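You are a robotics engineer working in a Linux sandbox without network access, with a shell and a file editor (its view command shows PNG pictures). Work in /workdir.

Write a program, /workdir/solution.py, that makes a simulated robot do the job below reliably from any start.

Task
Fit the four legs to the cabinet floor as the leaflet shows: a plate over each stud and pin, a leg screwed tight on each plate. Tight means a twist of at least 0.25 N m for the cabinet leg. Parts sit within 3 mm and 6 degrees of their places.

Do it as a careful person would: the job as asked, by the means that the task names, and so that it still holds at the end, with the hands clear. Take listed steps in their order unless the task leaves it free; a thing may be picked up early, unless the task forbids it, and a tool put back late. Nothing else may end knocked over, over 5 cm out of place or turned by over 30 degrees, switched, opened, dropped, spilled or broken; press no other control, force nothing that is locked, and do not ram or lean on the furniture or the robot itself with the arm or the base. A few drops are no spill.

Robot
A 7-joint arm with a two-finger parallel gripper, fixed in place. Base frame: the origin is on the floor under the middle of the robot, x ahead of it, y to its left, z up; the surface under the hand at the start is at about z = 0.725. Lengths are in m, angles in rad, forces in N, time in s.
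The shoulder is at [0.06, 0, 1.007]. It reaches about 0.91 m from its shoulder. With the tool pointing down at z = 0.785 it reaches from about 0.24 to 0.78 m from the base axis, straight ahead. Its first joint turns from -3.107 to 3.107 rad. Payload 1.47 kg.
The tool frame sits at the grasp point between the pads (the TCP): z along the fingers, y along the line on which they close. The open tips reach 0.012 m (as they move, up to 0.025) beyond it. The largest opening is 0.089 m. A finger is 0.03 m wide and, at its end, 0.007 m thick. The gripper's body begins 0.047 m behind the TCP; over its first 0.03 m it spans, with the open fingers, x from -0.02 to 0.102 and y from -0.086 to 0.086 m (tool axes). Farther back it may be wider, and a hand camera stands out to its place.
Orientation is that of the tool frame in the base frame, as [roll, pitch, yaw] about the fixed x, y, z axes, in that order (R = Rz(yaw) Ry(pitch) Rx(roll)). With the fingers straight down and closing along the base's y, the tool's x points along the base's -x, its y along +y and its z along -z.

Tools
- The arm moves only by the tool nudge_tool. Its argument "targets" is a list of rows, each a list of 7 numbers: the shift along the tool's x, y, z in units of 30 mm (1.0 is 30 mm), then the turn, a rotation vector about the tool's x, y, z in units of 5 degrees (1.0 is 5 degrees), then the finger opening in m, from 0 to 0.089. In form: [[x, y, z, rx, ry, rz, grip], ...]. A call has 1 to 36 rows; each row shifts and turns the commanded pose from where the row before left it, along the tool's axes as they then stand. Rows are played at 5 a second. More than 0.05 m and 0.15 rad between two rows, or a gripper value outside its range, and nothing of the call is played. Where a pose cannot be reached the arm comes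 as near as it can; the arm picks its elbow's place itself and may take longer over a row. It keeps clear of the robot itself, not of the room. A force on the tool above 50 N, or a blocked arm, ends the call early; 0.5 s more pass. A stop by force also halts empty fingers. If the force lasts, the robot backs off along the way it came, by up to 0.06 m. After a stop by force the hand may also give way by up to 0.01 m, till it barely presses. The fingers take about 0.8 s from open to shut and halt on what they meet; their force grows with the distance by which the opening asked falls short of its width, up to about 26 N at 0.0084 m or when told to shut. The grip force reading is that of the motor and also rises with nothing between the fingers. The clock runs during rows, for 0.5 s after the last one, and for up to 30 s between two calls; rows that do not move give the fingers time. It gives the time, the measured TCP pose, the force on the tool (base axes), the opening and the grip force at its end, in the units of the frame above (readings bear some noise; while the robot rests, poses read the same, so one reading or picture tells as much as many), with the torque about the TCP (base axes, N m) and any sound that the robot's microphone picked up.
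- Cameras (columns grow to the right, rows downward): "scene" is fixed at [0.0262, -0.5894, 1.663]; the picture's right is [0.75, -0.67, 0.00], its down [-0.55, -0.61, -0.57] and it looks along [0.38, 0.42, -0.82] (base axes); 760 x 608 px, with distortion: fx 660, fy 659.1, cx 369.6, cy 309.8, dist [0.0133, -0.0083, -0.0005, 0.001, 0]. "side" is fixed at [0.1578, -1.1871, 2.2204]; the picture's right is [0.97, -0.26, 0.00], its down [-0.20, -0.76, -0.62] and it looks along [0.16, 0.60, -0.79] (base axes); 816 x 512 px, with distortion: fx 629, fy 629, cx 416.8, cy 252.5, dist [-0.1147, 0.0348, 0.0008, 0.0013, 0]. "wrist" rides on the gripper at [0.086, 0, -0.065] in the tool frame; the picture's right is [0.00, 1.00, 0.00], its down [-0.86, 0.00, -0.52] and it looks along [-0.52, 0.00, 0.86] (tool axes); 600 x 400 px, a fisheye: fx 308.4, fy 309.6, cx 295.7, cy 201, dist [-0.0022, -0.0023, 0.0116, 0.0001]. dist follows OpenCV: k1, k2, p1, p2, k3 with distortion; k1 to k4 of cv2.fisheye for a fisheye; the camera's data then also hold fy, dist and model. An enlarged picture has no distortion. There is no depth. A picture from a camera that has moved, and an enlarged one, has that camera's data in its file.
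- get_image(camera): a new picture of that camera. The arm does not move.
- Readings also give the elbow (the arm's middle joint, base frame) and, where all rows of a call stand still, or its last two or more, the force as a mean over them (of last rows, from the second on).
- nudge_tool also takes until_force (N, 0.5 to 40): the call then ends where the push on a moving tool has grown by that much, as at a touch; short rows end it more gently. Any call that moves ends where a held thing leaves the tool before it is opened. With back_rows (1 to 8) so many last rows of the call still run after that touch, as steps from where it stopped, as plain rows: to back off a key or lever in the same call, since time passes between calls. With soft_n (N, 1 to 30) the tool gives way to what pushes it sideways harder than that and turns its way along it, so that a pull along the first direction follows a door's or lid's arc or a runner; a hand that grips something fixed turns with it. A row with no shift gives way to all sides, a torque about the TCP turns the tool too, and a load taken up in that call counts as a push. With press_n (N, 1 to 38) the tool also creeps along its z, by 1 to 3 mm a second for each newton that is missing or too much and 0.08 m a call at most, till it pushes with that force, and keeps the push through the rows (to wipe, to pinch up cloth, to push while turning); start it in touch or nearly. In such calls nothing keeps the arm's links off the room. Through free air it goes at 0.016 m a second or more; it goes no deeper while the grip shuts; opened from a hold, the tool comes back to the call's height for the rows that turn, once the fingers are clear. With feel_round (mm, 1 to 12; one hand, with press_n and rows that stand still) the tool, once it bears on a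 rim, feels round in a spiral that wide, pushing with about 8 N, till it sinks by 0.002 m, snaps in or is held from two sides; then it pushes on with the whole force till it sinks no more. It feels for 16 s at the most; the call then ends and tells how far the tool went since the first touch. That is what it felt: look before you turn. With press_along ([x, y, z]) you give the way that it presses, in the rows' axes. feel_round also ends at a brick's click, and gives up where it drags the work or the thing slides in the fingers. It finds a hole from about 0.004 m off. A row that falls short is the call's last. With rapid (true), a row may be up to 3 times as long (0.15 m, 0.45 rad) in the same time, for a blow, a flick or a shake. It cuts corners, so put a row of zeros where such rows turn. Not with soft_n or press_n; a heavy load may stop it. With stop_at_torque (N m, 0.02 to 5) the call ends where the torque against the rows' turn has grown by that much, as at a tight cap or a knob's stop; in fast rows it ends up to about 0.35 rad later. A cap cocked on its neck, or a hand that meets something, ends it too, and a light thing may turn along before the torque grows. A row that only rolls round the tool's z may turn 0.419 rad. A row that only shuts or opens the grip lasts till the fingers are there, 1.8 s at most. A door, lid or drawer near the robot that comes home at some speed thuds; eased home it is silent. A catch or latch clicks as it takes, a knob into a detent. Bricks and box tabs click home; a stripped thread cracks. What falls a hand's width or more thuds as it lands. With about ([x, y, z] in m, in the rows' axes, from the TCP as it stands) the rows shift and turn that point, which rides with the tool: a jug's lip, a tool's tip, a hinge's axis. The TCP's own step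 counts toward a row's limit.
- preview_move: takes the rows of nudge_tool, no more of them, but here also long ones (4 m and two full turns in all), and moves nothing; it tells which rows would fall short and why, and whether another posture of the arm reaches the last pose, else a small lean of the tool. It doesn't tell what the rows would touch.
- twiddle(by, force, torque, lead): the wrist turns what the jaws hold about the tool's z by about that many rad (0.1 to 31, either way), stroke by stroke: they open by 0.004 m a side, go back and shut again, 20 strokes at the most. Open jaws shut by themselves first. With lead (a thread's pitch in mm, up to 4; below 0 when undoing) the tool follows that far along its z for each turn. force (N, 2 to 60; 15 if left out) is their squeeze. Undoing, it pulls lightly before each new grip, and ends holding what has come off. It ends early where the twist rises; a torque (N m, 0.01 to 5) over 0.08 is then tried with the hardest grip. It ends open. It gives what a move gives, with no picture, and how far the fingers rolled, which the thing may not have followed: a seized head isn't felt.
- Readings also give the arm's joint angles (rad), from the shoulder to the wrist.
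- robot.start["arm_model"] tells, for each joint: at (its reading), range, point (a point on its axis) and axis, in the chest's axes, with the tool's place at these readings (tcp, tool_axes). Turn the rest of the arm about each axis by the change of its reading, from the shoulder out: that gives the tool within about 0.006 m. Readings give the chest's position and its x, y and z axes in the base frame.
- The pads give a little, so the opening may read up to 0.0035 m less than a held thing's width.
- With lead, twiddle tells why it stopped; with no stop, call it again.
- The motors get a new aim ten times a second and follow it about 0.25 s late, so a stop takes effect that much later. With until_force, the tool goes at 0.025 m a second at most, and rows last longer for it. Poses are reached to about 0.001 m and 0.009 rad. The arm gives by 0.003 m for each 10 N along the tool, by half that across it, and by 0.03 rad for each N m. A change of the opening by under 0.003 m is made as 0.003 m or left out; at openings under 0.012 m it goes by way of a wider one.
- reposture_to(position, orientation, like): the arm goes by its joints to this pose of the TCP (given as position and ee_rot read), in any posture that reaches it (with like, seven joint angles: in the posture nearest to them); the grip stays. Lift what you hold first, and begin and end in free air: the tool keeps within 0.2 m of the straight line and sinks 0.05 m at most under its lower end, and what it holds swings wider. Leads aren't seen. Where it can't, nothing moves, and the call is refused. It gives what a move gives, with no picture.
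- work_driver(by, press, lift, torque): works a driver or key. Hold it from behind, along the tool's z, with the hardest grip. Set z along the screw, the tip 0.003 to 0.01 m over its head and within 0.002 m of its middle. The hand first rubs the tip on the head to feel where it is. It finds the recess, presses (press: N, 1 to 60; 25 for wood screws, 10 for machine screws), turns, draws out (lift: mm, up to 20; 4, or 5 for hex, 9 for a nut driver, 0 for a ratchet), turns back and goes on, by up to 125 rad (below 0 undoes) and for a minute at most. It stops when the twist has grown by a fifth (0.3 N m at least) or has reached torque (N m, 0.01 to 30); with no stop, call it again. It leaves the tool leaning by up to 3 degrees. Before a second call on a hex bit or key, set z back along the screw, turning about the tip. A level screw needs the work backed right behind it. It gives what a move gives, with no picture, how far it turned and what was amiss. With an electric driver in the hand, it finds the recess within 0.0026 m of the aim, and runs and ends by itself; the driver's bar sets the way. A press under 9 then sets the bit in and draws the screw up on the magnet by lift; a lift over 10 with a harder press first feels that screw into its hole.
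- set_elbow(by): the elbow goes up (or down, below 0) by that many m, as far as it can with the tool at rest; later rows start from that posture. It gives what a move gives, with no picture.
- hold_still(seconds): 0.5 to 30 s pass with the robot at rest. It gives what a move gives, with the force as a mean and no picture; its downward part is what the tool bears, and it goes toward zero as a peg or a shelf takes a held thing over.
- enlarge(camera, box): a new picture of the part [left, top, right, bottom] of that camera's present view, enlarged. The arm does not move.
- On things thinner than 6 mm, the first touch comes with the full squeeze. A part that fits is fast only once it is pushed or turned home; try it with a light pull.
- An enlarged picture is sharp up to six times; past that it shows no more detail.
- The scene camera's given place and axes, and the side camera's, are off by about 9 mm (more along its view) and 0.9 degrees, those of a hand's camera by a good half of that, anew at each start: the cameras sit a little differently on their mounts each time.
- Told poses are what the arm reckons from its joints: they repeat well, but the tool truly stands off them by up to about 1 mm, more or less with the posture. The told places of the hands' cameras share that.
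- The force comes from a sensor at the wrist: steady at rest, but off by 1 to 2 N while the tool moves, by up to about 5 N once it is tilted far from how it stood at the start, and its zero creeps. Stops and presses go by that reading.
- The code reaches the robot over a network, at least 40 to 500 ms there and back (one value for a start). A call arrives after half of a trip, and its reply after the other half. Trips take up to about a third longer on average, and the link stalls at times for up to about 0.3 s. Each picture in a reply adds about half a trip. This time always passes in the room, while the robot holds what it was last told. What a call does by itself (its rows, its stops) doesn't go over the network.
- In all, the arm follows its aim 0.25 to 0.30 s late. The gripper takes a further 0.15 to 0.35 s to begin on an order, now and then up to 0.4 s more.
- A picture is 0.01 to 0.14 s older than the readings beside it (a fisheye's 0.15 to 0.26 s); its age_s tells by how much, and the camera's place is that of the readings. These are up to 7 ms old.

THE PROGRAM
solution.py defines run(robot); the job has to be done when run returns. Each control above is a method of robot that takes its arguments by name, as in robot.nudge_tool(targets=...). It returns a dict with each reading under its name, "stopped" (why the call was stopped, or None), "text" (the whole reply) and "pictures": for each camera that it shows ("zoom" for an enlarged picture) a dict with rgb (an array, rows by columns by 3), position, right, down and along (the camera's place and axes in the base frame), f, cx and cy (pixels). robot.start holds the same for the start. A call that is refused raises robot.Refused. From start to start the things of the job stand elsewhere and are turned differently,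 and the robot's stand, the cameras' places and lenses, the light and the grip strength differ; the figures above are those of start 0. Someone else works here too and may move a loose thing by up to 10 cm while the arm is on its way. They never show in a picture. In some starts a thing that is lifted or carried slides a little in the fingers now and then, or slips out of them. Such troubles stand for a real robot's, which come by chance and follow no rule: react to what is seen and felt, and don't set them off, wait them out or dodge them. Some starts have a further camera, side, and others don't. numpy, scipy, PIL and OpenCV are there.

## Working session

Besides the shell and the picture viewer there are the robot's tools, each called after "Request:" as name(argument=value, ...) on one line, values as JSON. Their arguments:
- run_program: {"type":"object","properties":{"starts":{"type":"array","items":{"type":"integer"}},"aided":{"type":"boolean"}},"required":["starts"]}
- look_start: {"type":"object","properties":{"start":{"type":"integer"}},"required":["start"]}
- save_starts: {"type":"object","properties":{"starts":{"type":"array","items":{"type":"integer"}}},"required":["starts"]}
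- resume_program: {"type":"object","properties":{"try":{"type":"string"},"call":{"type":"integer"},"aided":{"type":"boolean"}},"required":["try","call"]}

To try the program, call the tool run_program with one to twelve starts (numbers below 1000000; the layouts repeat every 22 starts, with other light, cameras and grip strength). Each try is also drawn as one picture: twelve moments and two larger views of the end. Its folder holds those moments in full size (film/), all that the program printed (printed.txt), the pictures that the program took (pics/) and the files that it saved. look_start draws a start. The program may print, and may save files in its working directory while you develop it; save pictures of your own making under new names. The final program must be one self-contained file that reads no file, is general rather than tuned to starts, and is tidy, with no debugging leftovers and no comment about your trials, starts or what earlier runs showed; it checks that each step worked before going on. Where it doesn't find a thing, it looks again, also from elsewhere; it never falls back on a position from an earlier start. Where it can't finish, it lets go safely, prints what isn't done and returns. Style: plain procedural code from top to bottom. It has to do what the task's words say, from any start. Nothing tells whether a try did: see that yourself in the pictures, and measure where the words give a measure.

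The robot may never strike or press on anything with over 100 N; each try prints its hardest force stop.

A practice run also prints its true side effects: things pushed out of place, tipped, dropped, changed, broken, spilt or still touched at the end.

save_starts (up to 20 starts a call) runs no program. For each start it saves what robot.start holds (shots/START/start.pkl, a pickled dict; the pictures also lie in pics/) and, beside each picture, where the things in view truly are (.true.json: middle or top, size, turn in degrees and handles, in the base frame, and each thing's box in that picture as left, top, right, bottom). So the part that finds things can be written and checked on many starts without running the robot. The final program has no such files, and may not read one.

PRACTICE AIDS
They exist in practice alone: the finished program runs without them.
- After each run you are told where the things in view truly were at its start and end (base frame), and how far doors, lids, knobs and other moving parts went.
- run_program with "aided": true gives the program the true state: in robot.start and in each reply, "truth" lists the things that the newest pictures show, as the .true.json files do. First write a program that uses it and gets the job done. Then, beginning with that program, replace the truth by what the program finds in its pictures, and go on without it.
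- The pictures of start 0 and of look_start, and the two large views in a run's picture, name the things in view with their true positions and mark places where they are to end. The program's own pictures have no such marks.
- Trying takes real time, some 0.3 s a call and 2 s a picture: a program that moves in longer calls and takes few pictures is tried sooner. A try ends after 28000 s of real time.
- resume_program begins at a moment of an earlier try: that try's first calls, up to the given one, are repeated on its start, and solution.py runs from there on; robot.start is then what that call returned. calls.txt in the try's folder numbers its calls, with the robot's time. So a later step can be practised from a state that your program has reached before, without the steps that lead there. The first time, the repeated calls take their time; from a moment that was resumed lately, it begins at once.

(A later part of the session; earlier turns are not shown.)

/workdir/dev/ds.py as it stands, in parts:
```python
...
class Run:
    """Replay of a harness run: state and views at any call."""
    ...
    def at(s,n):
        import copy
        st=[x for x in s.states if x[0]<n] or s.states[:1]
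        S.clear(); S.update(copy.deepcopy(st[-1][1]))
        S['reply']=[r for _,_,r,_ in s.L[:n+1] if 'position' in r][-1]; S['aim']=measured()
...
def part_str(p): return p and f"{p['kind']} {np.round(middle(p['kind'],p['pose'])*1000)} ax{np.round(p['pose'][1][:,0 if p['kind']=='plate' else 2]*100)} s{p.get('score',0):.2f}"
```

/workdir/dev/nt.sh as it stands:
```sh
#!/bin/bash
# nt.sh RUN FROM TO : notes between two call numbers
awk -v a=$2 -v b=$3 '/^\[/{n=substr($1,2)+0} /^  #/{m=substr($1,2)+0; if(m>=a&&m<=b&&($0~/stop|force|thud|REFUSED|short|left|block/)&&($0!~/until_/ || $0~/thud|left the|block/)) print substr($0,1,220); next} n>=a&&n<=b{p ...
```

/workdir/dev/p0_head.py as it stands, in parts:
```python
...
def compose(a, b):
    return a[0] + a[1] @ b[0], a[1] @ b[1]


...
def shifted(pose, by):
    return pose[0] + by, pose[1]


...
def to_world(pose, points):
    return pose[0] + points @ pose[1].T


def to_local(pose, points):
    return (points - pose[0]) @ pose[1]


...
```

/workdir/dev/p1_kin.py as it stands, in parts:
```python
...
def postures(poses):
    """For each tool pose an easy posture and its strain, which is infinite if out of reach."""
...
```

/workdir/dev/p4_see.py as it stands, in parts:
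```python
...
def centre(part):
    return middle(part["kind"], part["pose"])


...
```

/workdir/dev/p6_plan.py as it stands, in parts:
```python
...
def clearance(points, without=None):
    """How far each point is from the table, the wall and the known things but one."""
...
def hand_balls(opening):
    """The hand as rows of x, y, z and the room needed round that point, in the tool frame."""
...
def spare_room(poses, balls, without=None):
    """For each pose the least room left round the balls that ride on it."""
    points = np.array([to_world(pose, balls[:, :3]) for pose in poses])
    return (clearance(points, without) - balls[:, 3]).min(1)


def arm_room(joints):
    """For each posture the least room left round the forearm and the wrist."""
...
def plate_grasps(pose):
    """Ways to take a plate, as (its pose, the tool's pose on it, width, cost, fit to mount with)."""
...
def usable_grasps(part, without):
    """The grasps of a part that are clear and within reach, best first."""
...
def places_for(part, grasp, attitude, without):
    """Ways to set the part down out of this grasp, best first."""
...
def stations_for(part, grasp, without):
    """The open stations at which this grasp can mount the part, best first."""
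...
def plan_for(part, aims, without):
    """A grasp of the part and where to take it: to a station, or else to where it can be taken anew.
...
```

Request:
run_program(starts=[77,78,79,80,81,82,83,84,85,99,103,105])

```text
start 77: the program ran to its end; ended at 1305 s after 385 calls; force stops 0; side effects: none; picture: runs/021_start77/film.png
truly, at the start (base frame, m): cabinet floor panel middle [0.462, 0.054, 0.747], turned -66.0 degrees; leg plate middle [0.632, 0.417, 0.731], turned -119.0 degrees; leg plate middle [0.344, 0.423, 0.731], turned -64.0 degrees; leg plate middle [0.363, -0.307, 0.731], turned 144.0 degrees; leg plate middle [0.501, -0.378, 0.731], turned 149.0 degrees; cabinet leg middle [0.516, 0.535, 0.749], turned -170.0 degrees; cabinet leg middle [0.519, -0.516, 0.749], turned -170.0 degrees; cabinet leg middle [0.666, -0.393, 0.749], turned 42.0 degrees; cabinet leg middle [0.489, 0.402, 0.749], turned -111.0 degrees
truly, at the end (base frame, m): cabinet floor panel middle [0.46, 0.054, 0.747], turned -66.0 degrees; leg plate middle [0.312, 0.213, 0.749], turned 113.0 degrees; leg plate middle [0.444, 0.271, 0.749], turned 114.0 degrees; leg plate middle [0.478, -0.163, 0.749], turned -66.0 degrees; leg plate middle [0.609, -0.105, 0.749], turned -65.0 degrees; cabinet leg middle [0.318, 0.199, 0.805], turned 114.0 degrees; cabinet leg middle [0.603, -0.091, 0.805], turned 153.0 degrees; cabinet leg middle [0.471, -0.149, 0.805], turned 65.0 degrees; cabinet leg middle [0.45, 0.257, 0.805], turned -23.0 degrees; leaflet middle [0.795, -0.078, 0.858], turned -93.0 degrees
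[222] Trouble: a leg slipped out of the fingers.
[311] Trouble: a leg slipped out of the fingers.
[385] All four legs are fitted and tight.

start 78: the program ran to its end; ended at 1069 s after 322 calls; force stops 0; side effects: none; picture: runs/021_start78/film.png
truly, at the start (base frame, m): cabinet floor panel middle [0.642, -0.066, 0.747], turned 91.0 degrees; leg plate middle [0.603, 0.264, 0.731], turned 38.0 degrees; leg plate middle [0.487, 0.259, 0.731], turned -172.0 degrees; leg plate middle [0.689, -0.56, 0.731], turned 174.0 degrees; leg plate middle [0.639, -0.399, 0.731], turned 29.0 degrees; cabinet leg middle [0.519, 0.378, 0.749], turned 17.0 degrees; cabinet leg middle [0.509, -0.408, 0.749], turned 136.0 degrees; cabinet leg middle [0.516, -0.532, 0.749], turned -24.0 degrees; cabinet leg middle [0.672, 0.377, 0.749], turned -38.0 degrees
truly, at the end (base frame, m): cabinet floor panel middle [0.64, -0.068, 0.747], turned 91.0 degrees; leg plate middle [0.565, 0.137, 0.749], turned 91.0 degrees; leg plate middle [0.709, 0.139, 0.749], turned 91.0 degrees; leg plate middle [0.716, -0.272, 0.749], turned -89.0 degrees; leg plate middle [0.572, -0.275, 0.749], turned -89.0 degrees; cabinet leg middle [0.565, 0.121, 0.805], turned -57.0 degrees; cabinet leg middle [0.571, -0.259, 0.805], turned 20.0 degrees; cabinet leg middle [0.715, -0.257, 0.805], turned 79.0 degrees; cabinet leg middle [0.709, 0.123, 0.805], turned -69.0 degrees; leaflet middle [0.901, 0.002, 0.858], turned -92.0 degrees
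[110] Trouble: a plate slipped out of the fingers.
[322] All four legs are fitted and tight.

start 79: the program ran to its end; ended at 1189 s after 336 calls; force stops 0; side effects: none; picture: runs/021_start79/film.png
truly, at the start (base frame, m): cabinet floor panel middle [0.497, 0.088, 0.747], turned 94.0 degrees; leg plate middle [0.586, 0.405, 0.731], turned -61.0 degrees; leg plate middle [0.436, 0.569, 0.731], turned -23.0 degrees; leg plate middle [0.339, -0.242, 0.731], turned 12.0 degrees; leg plate middle [0.52, -0.252, 0.731], turned 25.0 degrees; cabinet leg middle [0.619, 0.603, 0.749], turned 146.0 degrees; cabinet leg middle [0.393, -0.405, 0.749], turned 131.0 degrees; cabinet leg middle [0.692, -0.303, 0.749], turned -117.0 degrees; cabinet leg middle [0.368, 0.466, 0.749], turned -16.0 degrees
truly, at the end (base frame, m): cabinet floor panel middle [0.492, 0.089, 0.747], turned 93.0 degrees; leg plate middle [0.552, 0.298, 0.749], turned 93.0 degrees; leg plate middle [0.409, 0.29, 0.749], turned 93.0 degrees; leg plate middle [0.431, -0.121, 0.749], turned -87.0 degrees; leg plate middle [0.575, -0.112, 0.749], turned -87.0 degrees; cabinet leg middle [0.553, 0.283, 0.805], turned -117.0 degrees; cabinet leg middle [0.431, -0.105, 0.805], turned 171.0 degrees; cabinet leg middle [0.574, -0.097, 0.805], turned -125.0 degrees; cabinet leg middle [0.41, 0.275, 0.805], turned -25.0 degrees; leaflet middle [0.776, 0.021, 0.858], turned -95.0 degrees
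[254] Trouble: the leg doesn't sit right.
[336] All four legs are fitted and tight.

start 80: the program ran to its end; ended at 1875 s after 539 calls; force stops 0; side effects: none; picture: runs/021_start80/film.png
truly, at the start (base frame, m): cabinet floor panel middle [0.472, 0.034, 0.747], turned -97.0 degrees; leg plate middle [0.535, 0.533, 0.731], turned -97.0 degrees; leg plate middle [0.654, 0.36, 0.731], turned 6.0 degrees; leg plate middle [0.367, -0.3, 0.731], turned 169.0 degrees; leg plate middle [0.599, -0.315, 0.731], turned -148.0 degrees; cabinet leg middle [0.388, 0.369, 0.749], turned 1.0 degrees; cabinet leg middle [0.474, -0.454, 0.749], turned 85.0 degrees; cabinet leg middle [0.736, -0.383, 0.749], turned 141.0 degrees; cabinet leg middle [0.427, 0.471, 0.749], turned -66.0 degrees; leaflet middle [0.749, 0.076, 0.858], turned -91.0 degrees
truly, at the end (base frame, m): cabinet floor panel middle [0.472, 0.034, 0.747], turned -97.0 degrees; leg plate middle [0.427, 0.247, 0.749], turned 83.0 degrees; leg plate middle [0.723, 0.335, 0.731], turned 9.0 degrees; leg plate middle [0.375, -0.161, 0.749], turned -98.0 degrees; leg plate middle [0.518, -0.18, 0.749], turned -98.0 degrees; cabinet leg middle [0.388, 0.369, 0.749], turned 1.0 degrees; cabinet leg middle [0.474, -0.454, 0.749], turned 85.0 degrees; cabinet leg middle [0.736, -0.383, 0.749], turned 141.0 degrees; cabinet leg middle [0.427, 0.471, 0.749], turned -66.0 degrees
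[50] Trouble: the fingers missed the plate.
[117] Trouble: no plate can be seen and taken.
[131] Trouble: no plate can be seen and taken.
[141] Trouble: no plate can be seen and taken.
[151] Trouble: no plate can be seen and taken.
[192] Trouble: no plate can be seen and taken.
[236] Trouble: no plate can be seen and taken.
[278] Trouble: no plate can be seen and taken.
[324] Trouble: no plate can be seen and taken.
[366] Trouble: no plate can be seen and taken.
[412] Trouble: no plate can be seen and taken.
[455] Trouble: no plate can be seen and taken.
[496] Trouble: no plate can be seen and taken.
[537] Trouble: no plate can be seen and taken.
[539] Not done: corner 2 has no plate; corner 1 has no leg; corner 2 has no leg; corner 3 has no leg; corner 4 has no leg.

start 81: the program ran to its end; ended at 1178 s after 367 calls; force stops 0; side effects: none; picture: runs/021_start81/film.png
truly, at the start (base frame, m): cabinet floor panel middle [0.471, 0.205, 0.747], turned -88.0 degrees; leg plate middle [0.612, 0.591, 0.731], turned 144.0 degrees; leg plate middle [0.313, 0.526, 0.731], turned -67.0 degrees; leg plate middle [0.435, -0.084, 0.731], turned -179.0 degrees; leg plate middle [0.687, -0.217, 0.731], turned 60.0 degrees; cabinet leg middle [0.483, 0.688, 0.749], turned -165.0 degrees; cabinet leg middle [0.51, -0.219, 0.749], turned 56.0 degrees; cabinet leg middle [0.606, -0.109, 0.749], turned -10.0 degrees; cabinet leg middle [0.48, 0.535, 0.749], turned 20.0 degrees
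truly, at the end (base frame, m): cabinet floor panel middle [0.469, 0.204, 0.747], turned -88.0 degrees; leg plate middle [0.536, 0.411, 0.749], turned 92.0 degrees; leg plate middle [0.392, 0.407, 0.749], turned 91.0 degrees; leg plate middle [0.404, -0.004, 0.749], turned -88.0 degrees; leg plate middle [0.548, 0.001, 0.749], turned -88.0 degrees; cabinet leg middle [0.536, 0.396, 0.805], turned -64.0 degrees; cabinet leg middle [0.403, 0.012, 0.805], turned 36.0 degrees; cabinet leg middle [0.547, 0.016, 0.805], turned 66.0 degrees; cabinet leg middle [0.392, 0.391, 0.805], turned 54.0 degrees; leaflet middle [0.774, 0.172, 0.858], turned -86.0 degrees
[93] Trouble: the plate met something above the table.
[367] All four legs are fitted and tight.

start 82: the program ran to its end; ended at 1096 s after 322 calls; force stops 0; side effects: none; picture: runs/021_start82/film.png
truly, at the start (base frame, m): cabinet floor panel middle [0.48, -0.09, 0.747], turned -90.0 degrees; leg plate middle [0.752, 0.222, 0.731], turned -45.0 degrees; leg plate middle [0.355, 0.241, 0.731], turned -165.0 degrees; leg plate middle [0.301, -0.457, 0.731], turned 105.0 degrees; leg plate middle [0.514, -0.402, 0.731], turned 131.0 degrees; cabinet leg middle [0.515, 0.2, 0.749], turned 164.0 degrees; cabinet leg middle [0.424, -0.575, 0.749], turned 40.0 degrees; cabinet leg middle [0.576, -0.572, 0.749], turned -72.0 degrees; cabinet leg middle [0.7, 0.362, 0.749], turned 107.0 degrees
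truly, at the end (base frame, m): cabinet floor panel middle [0.477, -0.091, 0.747], turned -90.0 degrees; leg plate middle [0.549, 0.115, 0.749], turned 90.0 degrees; leg plate middle [0.405, 0.115, 0.749], turned 90.0 degrees; leg plate middle [0.406, -0.296, 0.749], turned -90.0 degrees; leg plate middle [0.55, -0.296, 0.749], turned -90.0 degrees; cabinet leg middle [0.549, 0.099, 0.805], turned -93.0 degrees; cabinet leg middle [0.405, -0.281, 0.805], turned -146.0 degrees; cabinet leg middle [0.549, -0.281, 0.805], turned -146.0 degrees; cabinet leg middle [0.405, 0.099, 0.805], turned -88.0 degrees
[136] Trouble: a leg isn't where it was.
[322] All four legs are fitted and tight.

start 83: the program ran to its end; ended at 1254 s after 423 calls; force stops 0; side effects: none; picture: runs/021_start83/film.png
truly, at the start (base frame, m): cabinet floor panel middle [0.548, 0.025, 0.747], turned -86.0 degrees; leg plate middle [0.55, 0.322, 0.731], turned -169.0 degrees; leg plate middle [0.416, 0.333, 0.731], turned 162.0 degrees; leg plate middle [0.868, -0.146, 0.731], turned 2.0 degrees; leg plate middle [0.528, -0.436, 0.731], turned 39.0 degrees; cabinet leg middle [0.46, 0.503, 0.749], turned -42.0 degrees; cabinet leg middle [0.758, -0.418, 0.749], turned -143.0 degrees; cabinet leg middle [0.641, -0.286, 0.749], turned -29.0 degrees; cabinet leg middle [0.596, 0.471, 0.749], turned -30.0 degrees; leaflet middle [0.869, 0.181, 0.858], turned -76.0 degrees
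truly, at the end (base frame, m): cabinet floor panel middle [0.547, 0.025, 0.747], turned -86.0 degrees; leg plate middle [0.606, 0.234, 0.749], turned 94.0 degrees; leg plate middle [0.461, 0.225, 0.749], turned 94.0 degrees; leg plate middle [0.633, -0.175, 0.749], turned -86.0 degrees; leg plate middle [0.489, -0.185, 0.749], turned -86.0 degrees; cabinet leg middle [0.463, 0.21, 0.805], turned -127.0 degrees; cabinet leg middle [0.488, -0.169, 0.805], turned 103.0 degrees; cabinet leg middle [0.631, -0.16, 0.805], turned 69.0 degrees; cabinet leg middle [0.606, 0.219, 0.805], turned -57.0 degrees
[53] Trouble: a plate slipped out of the fingers.
[227] Trouble: a leg slipped out of the fingers.
[305] Trouble: a leg slipped out of the fingers.
[423] All four legs are fitted and tight.

start 84: the program ran to its end; ended at 1185 s after 339 calls; force stops 0; side effects: none; picture: runs/021_start84/film.png
truly, at the start (base frame, m): cabinet floor panel middle [0.516, 0.122, 0.747], turned -89.0 degrees; leg plate middle [0.716, 0.462, 0.731], turned -10.0 degrees; leg plate middle [0.555, 0.431, 0.731], turned 82.0 degrees; leg plate middle [0.351, -0.234, 0.731], turned 46.0 degrees; leg plate middle [0.739, -0.183, 0.731], turned -67.0 degrees; cabinet leg middle [0.425, 0.536, 0.749], turned 84.0 degrees; cabinet leg middle [0.474, -0.388, 0.749], turned -10.0 degrees; cabinet leg middle [0.467, -0.243, 0.749], turned -50.0 degrees; cabinet leg middle [0.56, 0.612, 0.749], turned 76.0 degrees; leaflet middle [0.799, 0.17, 0.858], turned -90.0 degrees
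truly, at the end (base frame, m): cabinet floor panel middle [0.515, 0.119, 0.747], turned -89.0 degrees; leg plate middle [0.442, 0.324, 0.749], turned 91.0 degrees; leg plate middle [0.586, 0.325, 0.749], turned 90.0 degrees; leg plate middle [0.446, -0.087, 0.749], turned -89.0 degrees; leg plate middle [0.59, -0.085, 0.749], turned -90.0 degrees; cabinet leg middle [0.442, 0.308, 0.805], turned 114.0 degrees; cabinet leg middle [0.445, -0.072, 0.805], turned -91.0 degrees; cabinet leg middle [0.589, -0.07, 0.805], turned 4.0 degrees; cabinet leg middle [0.586, 0.31, 0.805], turned -90.0 degrees
[145] Trouble: a leg isn't where it was.
[339] All four legs are fitted and tight.

start 85: the program ran to its end; ended at 1144 s after 331 calls; force stops 0; side effects: none; picture: runs/021_start85/film.png
truly, at the start (base frame, m): cabinet floor panel middle [0.48, 0.06, 0.747], turned -90.0 degrees; leg plate middle [0.371, 0.526, 0.731], turned 11.0 degrees; leg plate middle [0.399, 0.368, 0.731], turned -66.0 degrees; leg plate middle [0.311, -0.263, 0.731], turned 102.0 degrees; leg plate middle [0.424, -0.292, 0.731], turned -35.0 degrees; cabinet leg middle [0.561, 0.381, 0.749], turned -23.0 degrees; cabinet leg middle [0.533, -0.419, 0.749], turned 4.0 degrees; cabinet leg middle [0.588, -0.306, 0.749], turned -140.0 degrees; cabinet leg middle [0.512, 0.495, 0.749], turned -95.0 degrees
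truly, at the end (base frame, m): cabinet floor panel middle [0.477, 0.059, 0.747], turned -90.0 degrees; leg plate middle [0.55, 0.264, 0.749], turned 90.0 degrees; leg plate middle [0.406, 0.264, 0.749], turned 89.0 degrees; leg plate middle [0.549, -0.147, 0.749], turned -90.0 degrees; leg plate middle [0.404, -0.146, 0.749], turned -90.0 degrees; cabinet leg middle [0.55, 0.249, 0.805], turned -85.0 degrees; cabinet leg middle [0.405, -0.131, 0.805], turned -117.0 degrees; cabinet leg middle [0.549, -0.131, 0.805], turned -22.0 degrees; cabinet leg middle [0.406, 0.249, 0.805], turned -114.0 degrees
[158] Trouble: a leg isn't where it was.
[331] All four legs are fitted and tight.

start 99: the program ran to its end; ended at 1135 s after 339 calls; force stops 0; side effects: none; picture: runs/021_start99/film.png
truly, at the start (base frame, m): cabinet floor panel middle [0.462, 0.054, 0.747], turned -66.0 degrees; leg plate middle [0.632, 0.417, 0.731], turned -119.0 degrees; leg plate middle [0.344, 0.423, 0.731], turned -64.0 degrees; leg plate middle [0.363, -0.307, 0.731], turned 144.0 degrees; leg plate middle [0.501, -0.378, 0.731], turned 149.0 degrees; cabinet leg middle [0.516, 0.535, 0.749], turned -170.0 degrees; cabinet leg middle [0.519, -0.516, 0.749], turned -170.0 degrees; cabinet leg middle [0.666, -0.393, 0.749], turned 42.0 degrees; cabinet leg middle [0.489, 0.402, 0.749], turned -111.0 degrees
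truly, at the end (base frame, m): cabinet floor panel middle [0.459, 0.054, 0.747], turned -66.0 degrees; leg plate middle [0.311, 0.213, 0.749], turned 114.0 degrees; leg plate middle [0.442, 0.272, 0.749], turned 113.0 degrees; leg plate middle [0.476, -0.163, 0.749], turned -66.0 degrees; leg plate middle [0.608, -0.105, 0.749], turned -66.0 degrees; cabinet leg middle [0.317, 0.199, 0.805], turned -69.0 degrees; cabinet leg middle [0.602, -0.091, 0.805], turned -99.0 degrees; cabinet leg middle [0.47, -0.149, 0.805], turned 43.0 degrees; cabinet leg middle [0.449, 0.257, 0.805], turned -19.0 degrees; leaflet middle [0.795, -0.078, 0.858], turned -93.0 degrees
[339] All four legs are fitted and tight.

start 103: the program ran to its end; ended at 1021 s after 303 calls; force stops 0; side effects: none; picture: runs/021_start103/film.png
truly, at the start (base frame, m): cabinet floor panel middle [0.471, 0.205, 0.747], turned -88.0 degrees; leg plate middle [0.612, 0.591, 0.731], turned 144.0 degrees; leg plate middle [0.313, 0.526, 0.731], turned -67.0 degrees; leg plate middle [0.435, -0.084, 0.731], turned -179.0 degrees; leg plate middle [0.687, -0.217, 0.731], turned 60.0 degrees; cabinet leg middle [0.483, 0.688, 0.749], turned -165.0 degrees; cabinet leg middle [0.51, -0.219, 0.749], turned 56.0 degrees; cabinet leg middle [0.606, -0.109, 0.749], turned -10.0 degrees; cabinet leg middle [0.48, 0.535, 0.749], turned 20.0 degrees
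truly, at the end (base frame, m): cabinet floor panel middle [0.47, 0.203, 0.747], turned -88.0 degrees; leg plate middle [0.536, 0.411, 0.749], turned 92.0 degrees; leg plate middle [0.393, 0.407, 0.749], turned 92.0 degrees; leg plate middle [0.404, -0.005, 0.749], turned -88.0 degrees; leg plate middle [0.548, 0.0, 0.749], turned -88.0 degrees; cabinet leg middle [0.393, 0.391, 0.805], turned 123.0 degrees; cabinet leg middle [0.403, 0.011, 0.805], turned -20.0 degrees; cabinet leg middle [0.547, 0.015, 0.805], turned 66.0 degrees; cabinet leg middle [0.537, 0.395, 0.805], turned 125.0 degrees
[303] All four legs are fitted and tight.

start 105: the program ran to its end; ended at 1063 s after 348 calls; force stops 0; side effects: none; picture: runs/021_start105/film.png
truly, at the start (base frame, m): cabinet floor panel middle [0.548, 0.025, 0.747], turned -86.0 degrees; leg plate middle [0.55, 0.322, 0.731], turned -169.0 degrees; leg plate middle [0.416, 0.333, 0.731], turned 162.0 degrees; leg plate middle [0.868, -0.146, 0.731], turned 2.0 degrees; leg plate middle [0.528, -0.436, 0.731], turned 39.0 degrees; cabinet leg middle [0.46, 0.503, 0.749], turned -42.0 degrees; cabinet leg middle [0.758, -0.418, 0.749], turned -143.0 degrees; cabinet leg middle [0.641, -0.286, 0.749], turned -29.0 degrees; cabinet leg middle [0.596, 0.471, 0.749], turned -30.0 degrees
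truly, at the end (base frame, m): cabinet floor panel middle [0.546, 0.024, 0.747], turned -86.0 degrees; leg plate middle [0.605, 0.233, 0.749], turned 93.0 degrees; leg plate middle [0.462, 0.224, 0.749], turned 94.0 degrees; leg plate middle [0.631, -0.177, 0.749], turned -86.0 degrees; leg plate middle [0.488, -0.186, 0.749], turned -86.0 degrees; cabinet leg middle [0.462, 0.209, 0.805], turned -66.0 degrees; cabinet leg middle [0.487, -0.171, 0.805], turned 103.0 degrees; cabinet leg middle [0.63, -0.161, 0.805], turned 49.0 degrees; cabinet leg middle [0.606, 0.218, 0.805], turned -84.0 degrees
[348] All four legs are fitted and tight.
```

```bash
cd /workdir/dev; export OMP_NUM_THREADS=1 OPENBLAS_NUM_THREADS=1 PYTHONPATH=/workdir/dev:$PYTHONPATH; ./nt.sh 021_start80 42 63 | grep -v "> \|feel_to" | cut -c1-150;  ./nt.sh 021_start80 117 195 | grep -v "> \|feel_to" | cut -c1-150 | head -40; cat > /tmp/q.py <<'E'
from ds import *
R=Run('021_start80'); R.at(132)
for x in S['loose']:
    if x['kind']=='plate':
        print(part_str(x)); G=usable_grasps(x,x); print(len(G), to_local(S['leaflet'],centre(x)))
        for g in G[:12]:
            P=places_for(x,g,'lying',x)
            print(g['width'],g['opening'],g['tool'][1][:,2],g['tool'][1][:,0],round(g['cost'],1),g['mounts'],len(P),len(stations_for(x,g,x)) if g['mounts'] else '', [plan_for(dict(x,pose=p['pose']),('station',),x) is not None for p in P[:3]+P[3:40:6]])
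E
python /tmp/q.py
```

```text
[43 189s] see_fitted [ 0.3 -1.1 -1. ] ang 0.013 0.76
[43 189s] PRINT A plate is fitted at corner 4.
[45 198s] look_at_part plate [652.7 358.9 731. ] ax[99.5 9.7 -0. ] s0.72 found 0.77
[50 212s] PRINT Trouble: the fingers missed the plate.
[60 254s] survey panel [472.7 34.6 743. ] rv[-0. -0. 82.8] leaflet [655. 82.5 725. ] rv[ 0. 0. -1.7]
 leg [387.1 369.5 748.8] ax[-99.9 -1.5 3.6] s0.74
 plate [534. 534.1 731. ] ax[-12.1 -99.3 0. ] s0.71
 leg [ 474.9 -453.5 748.8] ax[ -9.5 -99.5 3.6] s0.69
 plate [721.7 336.7 731. ] ax[98.8 15.3 -0. ] s0.68
 plate [ 599.7 -314.3 731. ] ax[-84.5 -53.5 -0. ] s0.68
 leg [ 736.4 -382.7 748.8] ax[ 77.2 -63.4 3.6] s0.67
 leg [425.1 472.7 748.8] ax[-40.3 91.4 3.6] s0.64
[62 271s] look_at_part plate [ 598.6 -313.6 731. ] ax[-84.6 -53.3 -0. ] s0.75 found 0.81
[117 488s] see_fitted [ 0.5 0.9 -1. ] ang 0.007 0.79
[117 488s] PRINT A plate is fitted at corner 1.
[117 488s] PRINT Trouble: no plate can be seen and taken.
[131 541s] survey panel [472.8 34.1 743. ] rv[-0. 0. 82.9] leaflet [655. 82.5 725. ] rv[ 0. 0. -1.7]
 leg [387. 369.2 748.8] ax[-99.9 -0.9 3.6] s0.74
 leg [ 736.8 -382.9 748.8] ax[ 77.2 -63.5 3.6] s0.69
 leg [ 475.2 -453.8 748.8] ax[ -9.5 -99.5 3.6] s0.69
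 plate [721.8 336.1 731. ] ax[98.9 15. -0. ] s0.68
 leg [425.3 472.1 748.8] ax[-40.3 91.4 3.6] s0.62
[131 542s] PRINT Trouble: no plate can be seen and taken.
[141 593s] survey panel [472.8 34.6 743. ] rv[-0. -0. 82.9] leaflet [655. 82.5 725. ] rv[ 0. 0. -1.7]
 leg [386.9 369.4 748.8] ax[-99.9 -1.1 3.6] s0.74
 leg [ 736.8 -382.4 748.8] ax[ 77.1 -63.6 3.6] s0.69
 leg [ 475.4 -453.2 748.8] ax[ -9.4 -99.5 3.6] s0.69
 plate [721.2 336.5 731. ] ax[98.8 15.3 -0. ] s0.68
 leg [424.9 472.5 748.8] ax[-40.2 91.5 3.6] s0.62
[141 594s] PRINT Trouble: no plate can be seen and taken.
[151 641s] survey panel [472.7 34.5 743. ] rv[ 0. -0. 82.9] leaflet [655. 82.5 725. ] rv[ 0. 0. -1.7]
 leg [387. 369.7 748.8] ax[-99.9 -1.5 3.6] s0.73
 leg [ 475.1 -453.5 748.8] ax[ -9.4 -99.5 3.6] s0.68
 plate [721.6 336.5 731. ] ax[98.8 15.4 -0. ] s0.68
 leg [ 736.6 -382.6 748.8] ax[ 77.2 -63.5 3.6] s0.67
 leg [425.1 472.5 748.8] ax[-40.3 91.4 3.6] s0.63
[151 641s] PRINT Trouble: no plate can be seen and taken.
[172 742s] look_closer leg [387.4 367.7 748.8] ax[-99.9 -0.9 3.6] s0.66 True z[-99.9 -0.9 3.6]
[179 781s] look_closer leg [ 734.7 -383. 748.8] ax[ 77.2 -63.5 3.6] s0.59 True z[ 77.2 -63.5 3.6]
[183 803s] look_closer leg [ 473.2 -453.4 748.8] ax[ -9.3 -99.5 3.6] s0.63 True z[ -9.3 -99.5 3.6]
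[188 835s] look_closer plate [722.1 334.8 731. ] ax[98.7 16. 0. ] s0.60 True z[ -0. -0. 100.]
[192 855s] look_closer leg [425.8 470.1 748.8] ax[-40. 91.6 3.6] s0.72 True z[-40. 91.6 3.6]
[192 855s] survey panel [472.6 34.4 743. ] rv[-0. 0. 82.8] leaflet [655. 82.5 725. ] rv[ 0. 0. -1.7]
 leg [387.4 367.7 748.8] ax[-99.9 -0.9 3.6] s0.66
 leg [ 734.7 -383. 748.8] ax[ 77.2 -63.5 3.6] s0.59
 leg [ 473.2 -453.4 748.8] ax[ -9.3 -99.5 3.6] s0.63
 plate [722.1 334.8 731. ] ax[98.7 16. 0. ] s0.60
 leg [425.8 470.1 748.8] ax[-40. 91.6 3.6] s0.72
[192 855s] PRINT Trouble: no plate can be seen and taken.
plate [722. 336. 731.] ax[99. 15. -0.] s0.68
0 [0.0591 0.2555 0.006 ]
```

View /workdir/runs/021_start80/film.png

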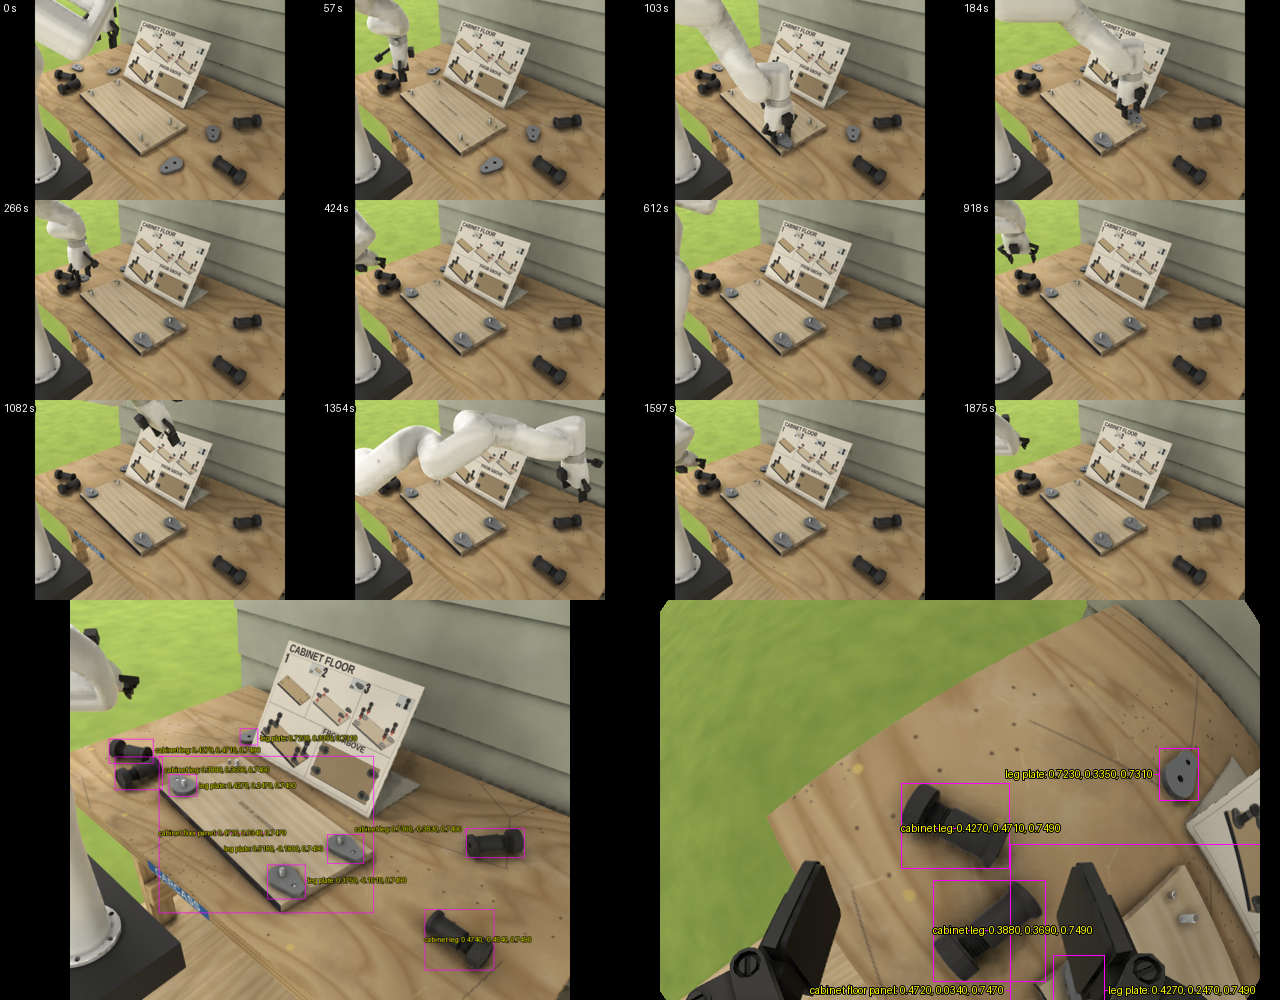

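```bash
cd /workdir/dev; export OMP_NUM_THREADS=1 OPENBLAS_NUM_THREADS=1 PYTHONPATH=/workdir/dev:$PYTHONPATH; cat > /tmp/q.py <<'E'
from ds import *
R=Run('021_start80'); R.at(132)
x=[x for x in S['loose'] if x['kind']=='plate'][0]
O=list(plate_grasps(x['pose'])); rows=[]
for o in O:
    t=compose(*o[:2]); b=hand_balls(min(o[2]+0.008,WIDE_OPEN))
    c=clearance(to_world(t,b[:,:3]),x)-b[:,3]; hov=spare_room([shifted(t,UP*0.09)],b,x)[0]
    rows.append((min(c.min(),hov),c.min(),hov,o[2],t[1][:,2],t[1][:,0],b[c.argmin()],t))
rows.sort(key=lambda r:-r[0])
J,st=postures([r[-1] for r in rows[:60]])
for r,j,s in list(zip(rows,J,st))[:60:3]: print(np.round(np.array(r[:4])*1000),np.round(r[4],2),np.round(r[5],2),np.round(r[6]*1000),round(s,1),np.round(j,1),np.round(arm_room(j[None]),3))
E
python /tmp/q.py;  ./nt.sh 021_start79 245 275 | grep -v "> " | cut -c1-150; ./nt.sh 021_start81 80 110 | grep -v "^ leg" | cut -c1-170
```

```text
[ 4.  4.  9. 79.] [-0.12 -0.32 -0.94] [ 0.34  0.87 -0.34] [ -50.    0. -115.   37.] inf [ 0.6  1.3 -0.2  0.6  0.   1.4 -0.7] [0.06]
[ 3.  3. 12. 79.] [-0.29 -0.73 -0.62] [-0.22 -0.57  0.79] [-15. -50.  13.   2.] inf [ 0.8  1.4 -0.6  0.6 -0.   1.6  2.4] [0.104]
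[ 3.  3. 13. 84.] [-0.06 -0.53 -0.85] [ 0.09  0.84 -0.53] [15. 52. 12.  2.] inf [ 0.7  1.4 -0.4  0.6 -0.   1.4 -0.9] [0.084]
[ 2.  2. 29. 85.] [ 0.08 -0.52 -0.85] [-0.13  0.84 -0.53] [15. 52. 12.  2.] inf [ 0.8  1.4 -0.5  0.6 -0.   1.4 -1.1] [0.092]
[ 2.  2. 22. 84.] [-0.09 -0.78 -0.62] [-0.07 -0.61  0.79] [-15. -52.  12.   2.] inf [ 0.9  1.5 -0.7  0.6 -0.   1.6  2.2] [0.117]
[ 2.  2. 27. 85.] [ 0.12 -0.78 -0.62] [ 0.09 -0.61  0.79] [-15. -52.  12.   2.] inf [ 0.9  1.5 -0.8  0.6 -0.   1.5  2. ] [0.11]
[ 1.  1.  1. 79.] [-0.29 -0.73 -0.62] [-0.22 -0.57  0.79] [ 15. -50.  13.   2.] inf [ 0.8  1.4 -0.6  0.6 -0.   1.7  2.4] [0.1]
[-0. -0. 25. 85.] [ 0.05 -0.34 -0.94] [-0.14  0.93 -0.34] [ -50.    0. -115.   37.] inf [ 0.7  1.4 -0.3  0.6 -0.   1.3 -1.2] [0.069]
[-2. -2. 19. 84.] [ 0.14 -0.31 -0.94] [-0.38  0.86 -0.34] [ -50.    0. -115.   37.] inf [ 0.7  1.4 -0.3  0.6 -0.   1.3 -1.4] [0.069]
[-4. -4. 14. 84.] [-0.04 -0.34 -0.94] [ 0.1   0.93 -0.34] [ -50.    0. -115.   37.] inf [ 0.6  1.3 -0.3  0.6 -0.   1.4 -0.9] [0.062]
[-5. -5. -2. 79.] [-0.12 -0.32 -0.94] [ 0.34  0.87 -0.34] [ -50.    0. -115.   37.] inf [ 0.6  1.3 -0.2  0.6  0.   1.4 -0.7] [0.056]
[-6. -6. 18. 85.] [ 0.1  -0.66 -0.74] [ 0.11 -0.73  0.67] [ 86.   0. -68.  31.] inf [ 0.8  1.4 -0.6  0.6 -0.   1.4  2. ] [0.109]
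[-7. -7. 15. 84.] [ 0.14 -0.31 -0.94] [-0.38  0.86 -0.34] [ -50.    0. -115.   37.] inf [ 0.7  1.4 -0.3  0.6 -0.   1.2 -1.4] [0.065]
[-9. -9.  8. 84.] [-0.04 -0.34 -0.94] [ 0.1   0.93 -0.34] [ -50.    0. -115.   37.] inf [ 0.6  1.3 -0.3  0.6 -0.   1.4 -0.9] [0.059]
[-12. -12.  14.  84.] [ 0.21 -0.49 -0.85] [-0.34  0.78 -0.53] [-15. -52.  12.   2.] inf [ 0.8  1.4 -0.5  0.6 -0.   1.3 -1.3] [0.085]
[-12. -12.  12.  79.] [ 0.49 -0.62 -0.62] [ 0.38 -0.48  0.79] [15. 58.  5.  2.] inf [ 0.9  1.5 -0.8  0.6 -0.1  1.2  1.8] [0.09]
[-12. -12.  14.  85.] [ 0.1  -0.66 -0.74] [ 0.11 -0.73  0.67] [ 86.   0. -68.  31.] inf [ 0.8  1.4 -0.7  0.6 -0.   1.4  2. ] [0.105]
[-13. -13.  12.  84.] [ 0.14 -0.31 -0.94] [-0.38  0.86 -0.34] [ -50.    0. -115.   37.] inf [ 0.7  1.4 -0.3  0.6 -0.   1.2 -1.4] [0.06]
[-14. -14.  -2.  79.] [-0.24 -0.62 -0.74] [ 0.27  0.69 -0.67] [ 86.   0. -68.  31.] inf [ 0.7  1.4 -0.5  0.6 -0.   1.6 -0.7] [0.087]
[-14. -14. -14.  54.] [-0.41 -0.33 -0.85] [-0.66 -0.53  0.53] [ 15. -68. -49.   7.] inf [ 0.5  1.3 -0.1  0.6  0.   1.6  3. ] [0.055]
[245 1388s] feel_to left -8.0 xy [0. 0.] F[-0.5, 0.5, 0.9]
 #249 twiddle by=31,force=25,torque=0.4,lead=1.5 t=831.6 p=[0.4354, -0.1061, 0.8539] F=[-0.2, 0.0, 0.4] o=0.0737 q=[-1.7, -0.4, 1.4, 2.5, 0.6, 0.8, 3.
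 #250 twiddle by=31,force=25,torque=0.4,lead=1.5 t=871.0 p=[0.4337, -0.1053, 0.8537] F=[-0.1, -0.3, 0.5] o=0.0727 q=[-1.1, -0.1, 0.8, 2.5, 0.2, 0.7, 1
 #251 twiddle by=31,force=25,torque=0.4,lead=1.5 t=884.5 p=[0.4315, -0.1041, 0.854] F=[0.1, -0.1, 0.7] o=0.0727 q=[-1.1, -0.1, 0.8, 2.5, 0.2, 0.7, 1.9
[254 1691s] see_fitted None ang 0.000 0.25
[254 1691s] PRINT Trouble: the leg doesn't sit right.
[266 1726s] survey panel [490.2 91.2 743. ] rv[ 0. -0. 93.2] leaflet [682.5 32.5 725. ] rv[ 0. 0. -5.2]
 leg [617.8 603.8 748.8] ax[ 82.8 -55.9 3.6] s0.54
[268 1736s] see_fitted [ 1.7 -1.9 -2.1] ang 0.000 0.61
[270 1740s] feel_to left -0.1 xy [-0.1 0. ] F[0.1, 0.0, 0.6]
[271 1742s] feel_to left -0.5 xy [0.1 0. ] F[-0.2, -0.1, 0.9]
 #272 twiddle by=31,force=25,torque=0.4,lead=1.5 t=941.7 p=[0.4299, -0.1039, 0.8475] F=[-0.1, 0.1, 0.8] o=0.072 q=[-0.3, -0.1, 0.0, 2.5, 0.0, 0.7, 0.5
[275 1780s] see_fitted [ 1.7 -2.4 -1. ] ang 0.000 0.61
[275 1780s] PRINT A leg is fitted at corner 4.
[81 326s] see_fitted [ 0.5 -0.9 0.4] ang 0.006 0.76
[81 326s] PRINT A plate is fitted at corner 1.
[81 327s] next_move plate [611.5 591. 731. ] ax[-80.8 59. -0. ] s0.78 -> lying [363.7 547.6 725. ] costs 2.4 1.6 w0.085 o0.089 z[ 31.3 42.8 -84.8]
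[81 327s] > take
[83 336s] look_at_part plate [612. 591.9 731. ] ax[-80.7 59. -0. ] s0.82 found 0.85
[85 340s] feel_to left -0.3 xy [-0.3 0.2] F[-0.2, -1.0, -0.6]
[86 342s] feel_to left 0.0 xy [-0. 0.2] F[-0.2, -0.8, -0.5]
[89 354s] > set_down
[91 363s] look_in_hand True [-11.8 15.2 16.9] x[ -0.1 -100. 0.7] z[ 53.3 -0.6 -84.6] found 0.85
[93 368s] feel_to left 42.5 xy [0.5 0.6] F[-0.3, -0.7, -0.1]
[93 368s] PRINT Trouble: the plate met something above the table.
[93 368s] > get_clear
[94 369s] > put_back
[94 370s] > set_down
[96 374s] look_in_hand True [-11.9 15.2 16.8] x[ -0. -100. 0.7] z[ 54.1 -0.6 -84.1] found 0.84
[98 379s] feel_to left 42.2 xy [-0.2 0.4] F[-0.4, -0.5, -0.9]
[99 381s] > set_down
[101 390s] look_in_hand True [-12.1 15.2 16.7] x[ -0.1 -100. 0.6] z[ 56.8 -0.5 -82.3] found 0.81
[103 399s] feel_to left 41.5 xy [0.6 0.5] F[-0.1, -1.0, -1.3]
[104 402s] > set_down
[107 418s] look_in_hand True [-10. 15.3 17.2] x[ 1.1 -100. -0.4] z[ 25.5 0.6 -96.7] found 0.20
[109 425s] feel_to left 42.3 xy [0. 0.8] F[0.0, 0.0, 0.8]
[110 428s] > set_down
```

```bash
cd /workdir/dev; grep -E "^  #(8[4-9]|9[0-9]|1[01][0-9]) " ../runs/021_start81/notes.txt | cut -c1-260; ./nt.sh 021_start81 110 140 | grep -v "^ leg" | cut -c1-170
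```

```text
  #84 nudge_t target=1 t=170.2 p=[0.6136, 0.5938, 0.8072] F=[-0.1, -0.6, -0.6] o=0.0887 q=[0.7, 1.1, 0.3, 1.0, -0.3, 0.5, -0.0]   (2s)
  #85 nudge_t target=10,until_=7 t=173.1 p=[0.6127, 0.5935, 0.7588] F=[-0.2, -1.0, -0.6] o=0.0887 q=[0.7, 1.2, 0.3, 1.0, -0.3, 0.4, -0.0]   (2s)
  #86 nudge_t target=4,until_=7 t=174.7 p=[0.613, 0.5935, 0.7471] F=[-0.2, -0.8, -0.5] o=0.0887 q=[0.7, 1.3, 0.2, 1.0, -0.3, 0.4, -0.0]   (2s)
  #87 nudge_t target=2 t=177.0 p=[0.6123, 0.5929, 0.7472] F=[-0.2, -0.3, 1.0] o=0.0849 q=[0.7, 1.2, 0.3, 1.0, -0.3, 0.4, -0.0]   (4s)
  #88 nudge_t target=2 t=178.2 p=[0.6125, 0.5926, 0.7472] F=[0.4, -0.5, 1.9] o=0.0849 q=[0.7, 1.2, 0.3, 1.0, -0.3, 0.4, -0.0]   (3s)
  #89 nudge_t target=3 t=180.3 p=[0.6126, 0.593, 0.8065] F=[0.0, -0.8, -0.8] o=0.0849 q=[0.7, 1.1, 0.3, 1.0, -0.3, 0.5, -0.0]   (5s)
  #90 nudge_t target=21 t=185.3 p=[0.3732, 0.5618, 0.8087] F=[-0.2, -0.6, -0.5] o=0.0849 q=[1.5, 0.9, -0.3, 1.3, -0.3, 1.1, 1.9]   (7s)
  #91 enlarge box=[161, 92, 469, 400] (2s)
  #92 nudge_t target=1 t=186.7 p=[0.3721, 0.5602, 0.8048] F=[-0.2, -0.7, -0.7] o=0.0849 q=[1.5, 0.9, -0.3, 1.3, -0.3, 1.1, 1.9]   (2s)
  #93 nudge_t target=11,until_=6 t=188.3 p=[0.3726, 0.5608, 0.7962] F=[-0.3, -0.7, -0.1] o=0.0849 q=[1.4, 0.9, -0.3, 1.3, -0.3, 1.1, 1.9] stopped in row 4: the force on the tool changed by as much as was asked; the commanded pos  (3s)
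  #94 nudge_t target=2 t=189.5 p=[0.3724, 0.5603, 0.8253] F=[-0.3, -0.9, -1.0] o=0.0849 q=[1.5, 0.9, -0.3, 1.3, -0.3, 1.1, 1.9]   (2s)
  #95 nudge_t target=4 t=191.2 p=[0.3721, 0.5606, 0.8053] F=[-0.3, -0.9, -0.7] o=0.0849 q=[1.5, 0.9, -0.3, 1.3, -0.3, 1.1, 1.9]   (2s)
  #96 enlarge box=[159, 88, 470, 400] (2s)
  #97 nudge_t target=1 t=192.6 p=[0.372, 0.5604, 0.8055] F=[-0.4, -0.7, -0.8] o=0.0849 q=[1.5, 0.9, -0.3, 1.3, -0.3, 1.1, 1.9]   (2s)
  #98 nudge_t target=11,until_=6 t=194.3 p=[0.3721, 0.5607, 0.7959] F=[-0.4, -0.5, -0.9] o=0.0849 q=[1.5, 0.9, -0.3, 1.3, -0.3, 1.1, 1.9] stopped in row 5: the force on the tool changed by as much as was asked; the commanded pos  (3s)
  #99 nudge_t target=3 t=195.7 p=[0.3719, 0.5593, 0.8559] F=[-0.3, -0.7, -1.1] o=0.0849 q=[1.5, 0.8, -0.3, 1.3, -0.4, 1.2, 1.9]   (2s)
  #100 nudge_t target=9 t=198.3 p=[0.3424, 0.5305, 0.8059] F=[-0.1, -0.6, -1.1] o=0.0849 q=[1.5, 0.6, -0.3, 1.9, -0.6, 0.6, 1.8]   (6s)
  #101 enlarge box=[159, 88, 470, 400] (3s)
  #102 nudge_t target=1 t=200.5 p=[0.3415, 0.5302, 0.8049] F=[-0.1, -1.0, -1.0] o=0.0849 q=[1.5, 0.6, -0.4, 1.9, -0.7, 0.6, 1.8]   (4s)
  #103 nudge_t target=11,until_=6 t=202.2 p=[0.3427, 0.5312, 0.7952] F=[-0.1, -1.0, -1.3] o=0.0849 q=[1.5, 0.6, -0.4, 1.9, -0.7, 0.6, 1.8] stopped in row 5: the force on the tool changed by as much as was asked; the commanded pos  (5s)
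  #104 nudge_t target=2 t=203.5 p=[0.3419, 0.531, 0.8549] F=[-0.2, -0.9, -1.0] o=0.0849 q=[1.5, 0.5, -0.3, 1.9, -0.7, 0.7, 1.7]   (2s)
  #105 nudge_t target=26 t=209.6 p=[0.3417, 0.5315, 0.8059] F=[-0.1, 0.2, 0.0] o=0.0849 q=[0.3, 0.7, 0.7, 1.9, 0.2, 0.5, -1.4]   (9s)
  #106 set_elb by=0.2 t=210.9 p=[0.3416, 0.5312, 0.806] F=[-0.3, 0.2, 0.0] o=0.0849 q=[0.6, 0.6, 0.4, 1.9, 0.6, 0.6, -1.6]  ['out of reach, approached as far as the arm can: row 1'] (4s)
  #107 enlarge box=[159, 88, 470, 400] (2s)
  #108 nudge_t target=3 t=214.0 p=[0.3395, 0.5361, 0.8039] F=[-0.3, 0.1, -0.2] o=0.0849 q=[0.9, 0.6, 0.2, 1.8, 0.2, 0.7, -1.2]   (4s)
  #109 nudge_t target=11,until_=6 t=215.7 p=[0.3392, 0.5364, 0.7944] F=[0.0, 0.0, 0.8] o=0.0849 q=[0.9, 0.6, 0.2, 1.8, 0.2, 0.6, -1.2] stopped in row 5: the force on the tool changed by as much as was asked; the commanded pos  (3s)
  #110 nudge_t target=3 t=217.0 p=[0.3382, 0.5357, 0.8539] F=[-0.2, 0.0, -0.4] o=0.0849 q=[0.9, 0.5, 0.2, 1.8, 0.2, 0.8, -1.2]   (3s)
  #111 nudge_t target=21 t=222.0 p=[0.4926, 0.2906, 0.8225] F=[-0.9, -0.6, -0.8] o=0.0849 q=[1.5, 0.4, -0.8, 2.2, -0.5, 0.5, 1.7]   (10s)
  #112 set_elb by=0.2 t=223.1 p=[0.493, 0.2897, 0.8224] F=[-0.7, -0.4, -1.3] o=0.0849 q=[1.4, 0.4, -0.7, 2.2, -0.6, 0.5, 1.8]  ['out of reach, approached as far as the arm can: row 1'] (4s)
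  #113 enlarge box=[159, 87, 471, 400] (2s)
  #114 nudge_t target=3 t=225.0 p=[0.4965, 0.2888, 0.8225] F=[-0.5, -0.2, -0.4] o=0.0849 q=[1.1, 0.4, -0.4, 2.1, -0.1, 0.6, 1.3]   (3s)
  #115 nudge_t target=11,until_=6 t=228.0 p=[0.4967, 0.2887, 0.7703] F=[-0.3, -0.2, -0.4] o=0.0849 q=[1.0, 0.5, -0.4, 2.1, -0.1, 0.5, 1.3]   (6s)
  #116 nudge_t target=17,until_=3 t=231.0 p=[0.4972, 0.2885, 0.7633] F=[-0.1, -0.2, 0.3] o=0.0849 q=[1.0, 0.5, -0.4, 2.1, -0.1, 0.5, 1.2] stopped in row 11: the force on the tool changed by as much as was asked; the commanded po  (7s)
  #117 nudge_t target=2 t=232.6 p=[0.4971, 0.2885, 0.7633] F=[-0.4, -0.2, -0.2] o=0.0887 q=[1.0, 0.5, -0.4, 2.1, -0.1, 0.5, 1.2]   (3s)
  #118 nudge_t target=3 t=234.2 p=[0.4967, 0.2893, 0.8532] F=[0.0, -0.1, -0.3] o=0.0887 q=[1.0, 0.3, -0.4, 2.1, -0.1, 0.7, 1.3]   (1s)
  #119 nudge_t target=4 t=236.0 p=[0.4964, 0.2891, 0.9454] F=[-0.5, -0.2, -0.3] o=0.0887 q=[1.1, 0.1, -0.4, 2.0, -0.2, 1.0, 1.3]   (3s)
[110 428s] > set_down
[113 445s] look_in_hand True [-10. 15.3 17.4] x[ 1.2 -100. -0.4] z[ 22.3 0.6 -97.5] found 0.83
[115 455s] feel_to left 0.2 xy [0. 0.5] F[-0.3, -0.2, -0.4]
[116 462s] feel_to left 9.2 xy [0.5 0.3] F[-0.1, -0.2, 0.3]
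[131 510s] survey panel [471.9 206.3 743. ] rv[-0. -0. 91.6] leaflet [680. 170. 725.] rv[0. 0. 3.4]
 plate [490.7 292.4 749. ] ax[49.5 86.9 -0. ] s0.75
 plate [ 687.9 -216.1 731. ] ax[50.8 86.1 -0. ] s0.70
[131 510s] next_move plate [490.7 292.4 749. ] ax[49.5 86.9 -0. ] s0.75 -> station 1 [538.5 398.3 743. ] costs 0.5 1.0 w0.054 o0.078 z[ 0. -0. -100.]
[131 510s] > take
[134 532s] look_at_part plate [491.1 291.3 749. ] ax[49.7 86.8 0. ] s0.81 found 0.84
[136 536s] feel_to left -0.5 xy [-0.8 0.6] F[0.0, 0.1, 0.2]
[137 537s] feel_to left 0.8 xy [-0. -0.2] F[-0.1, 0.1, -0.1]
[140 548s] > mount
```

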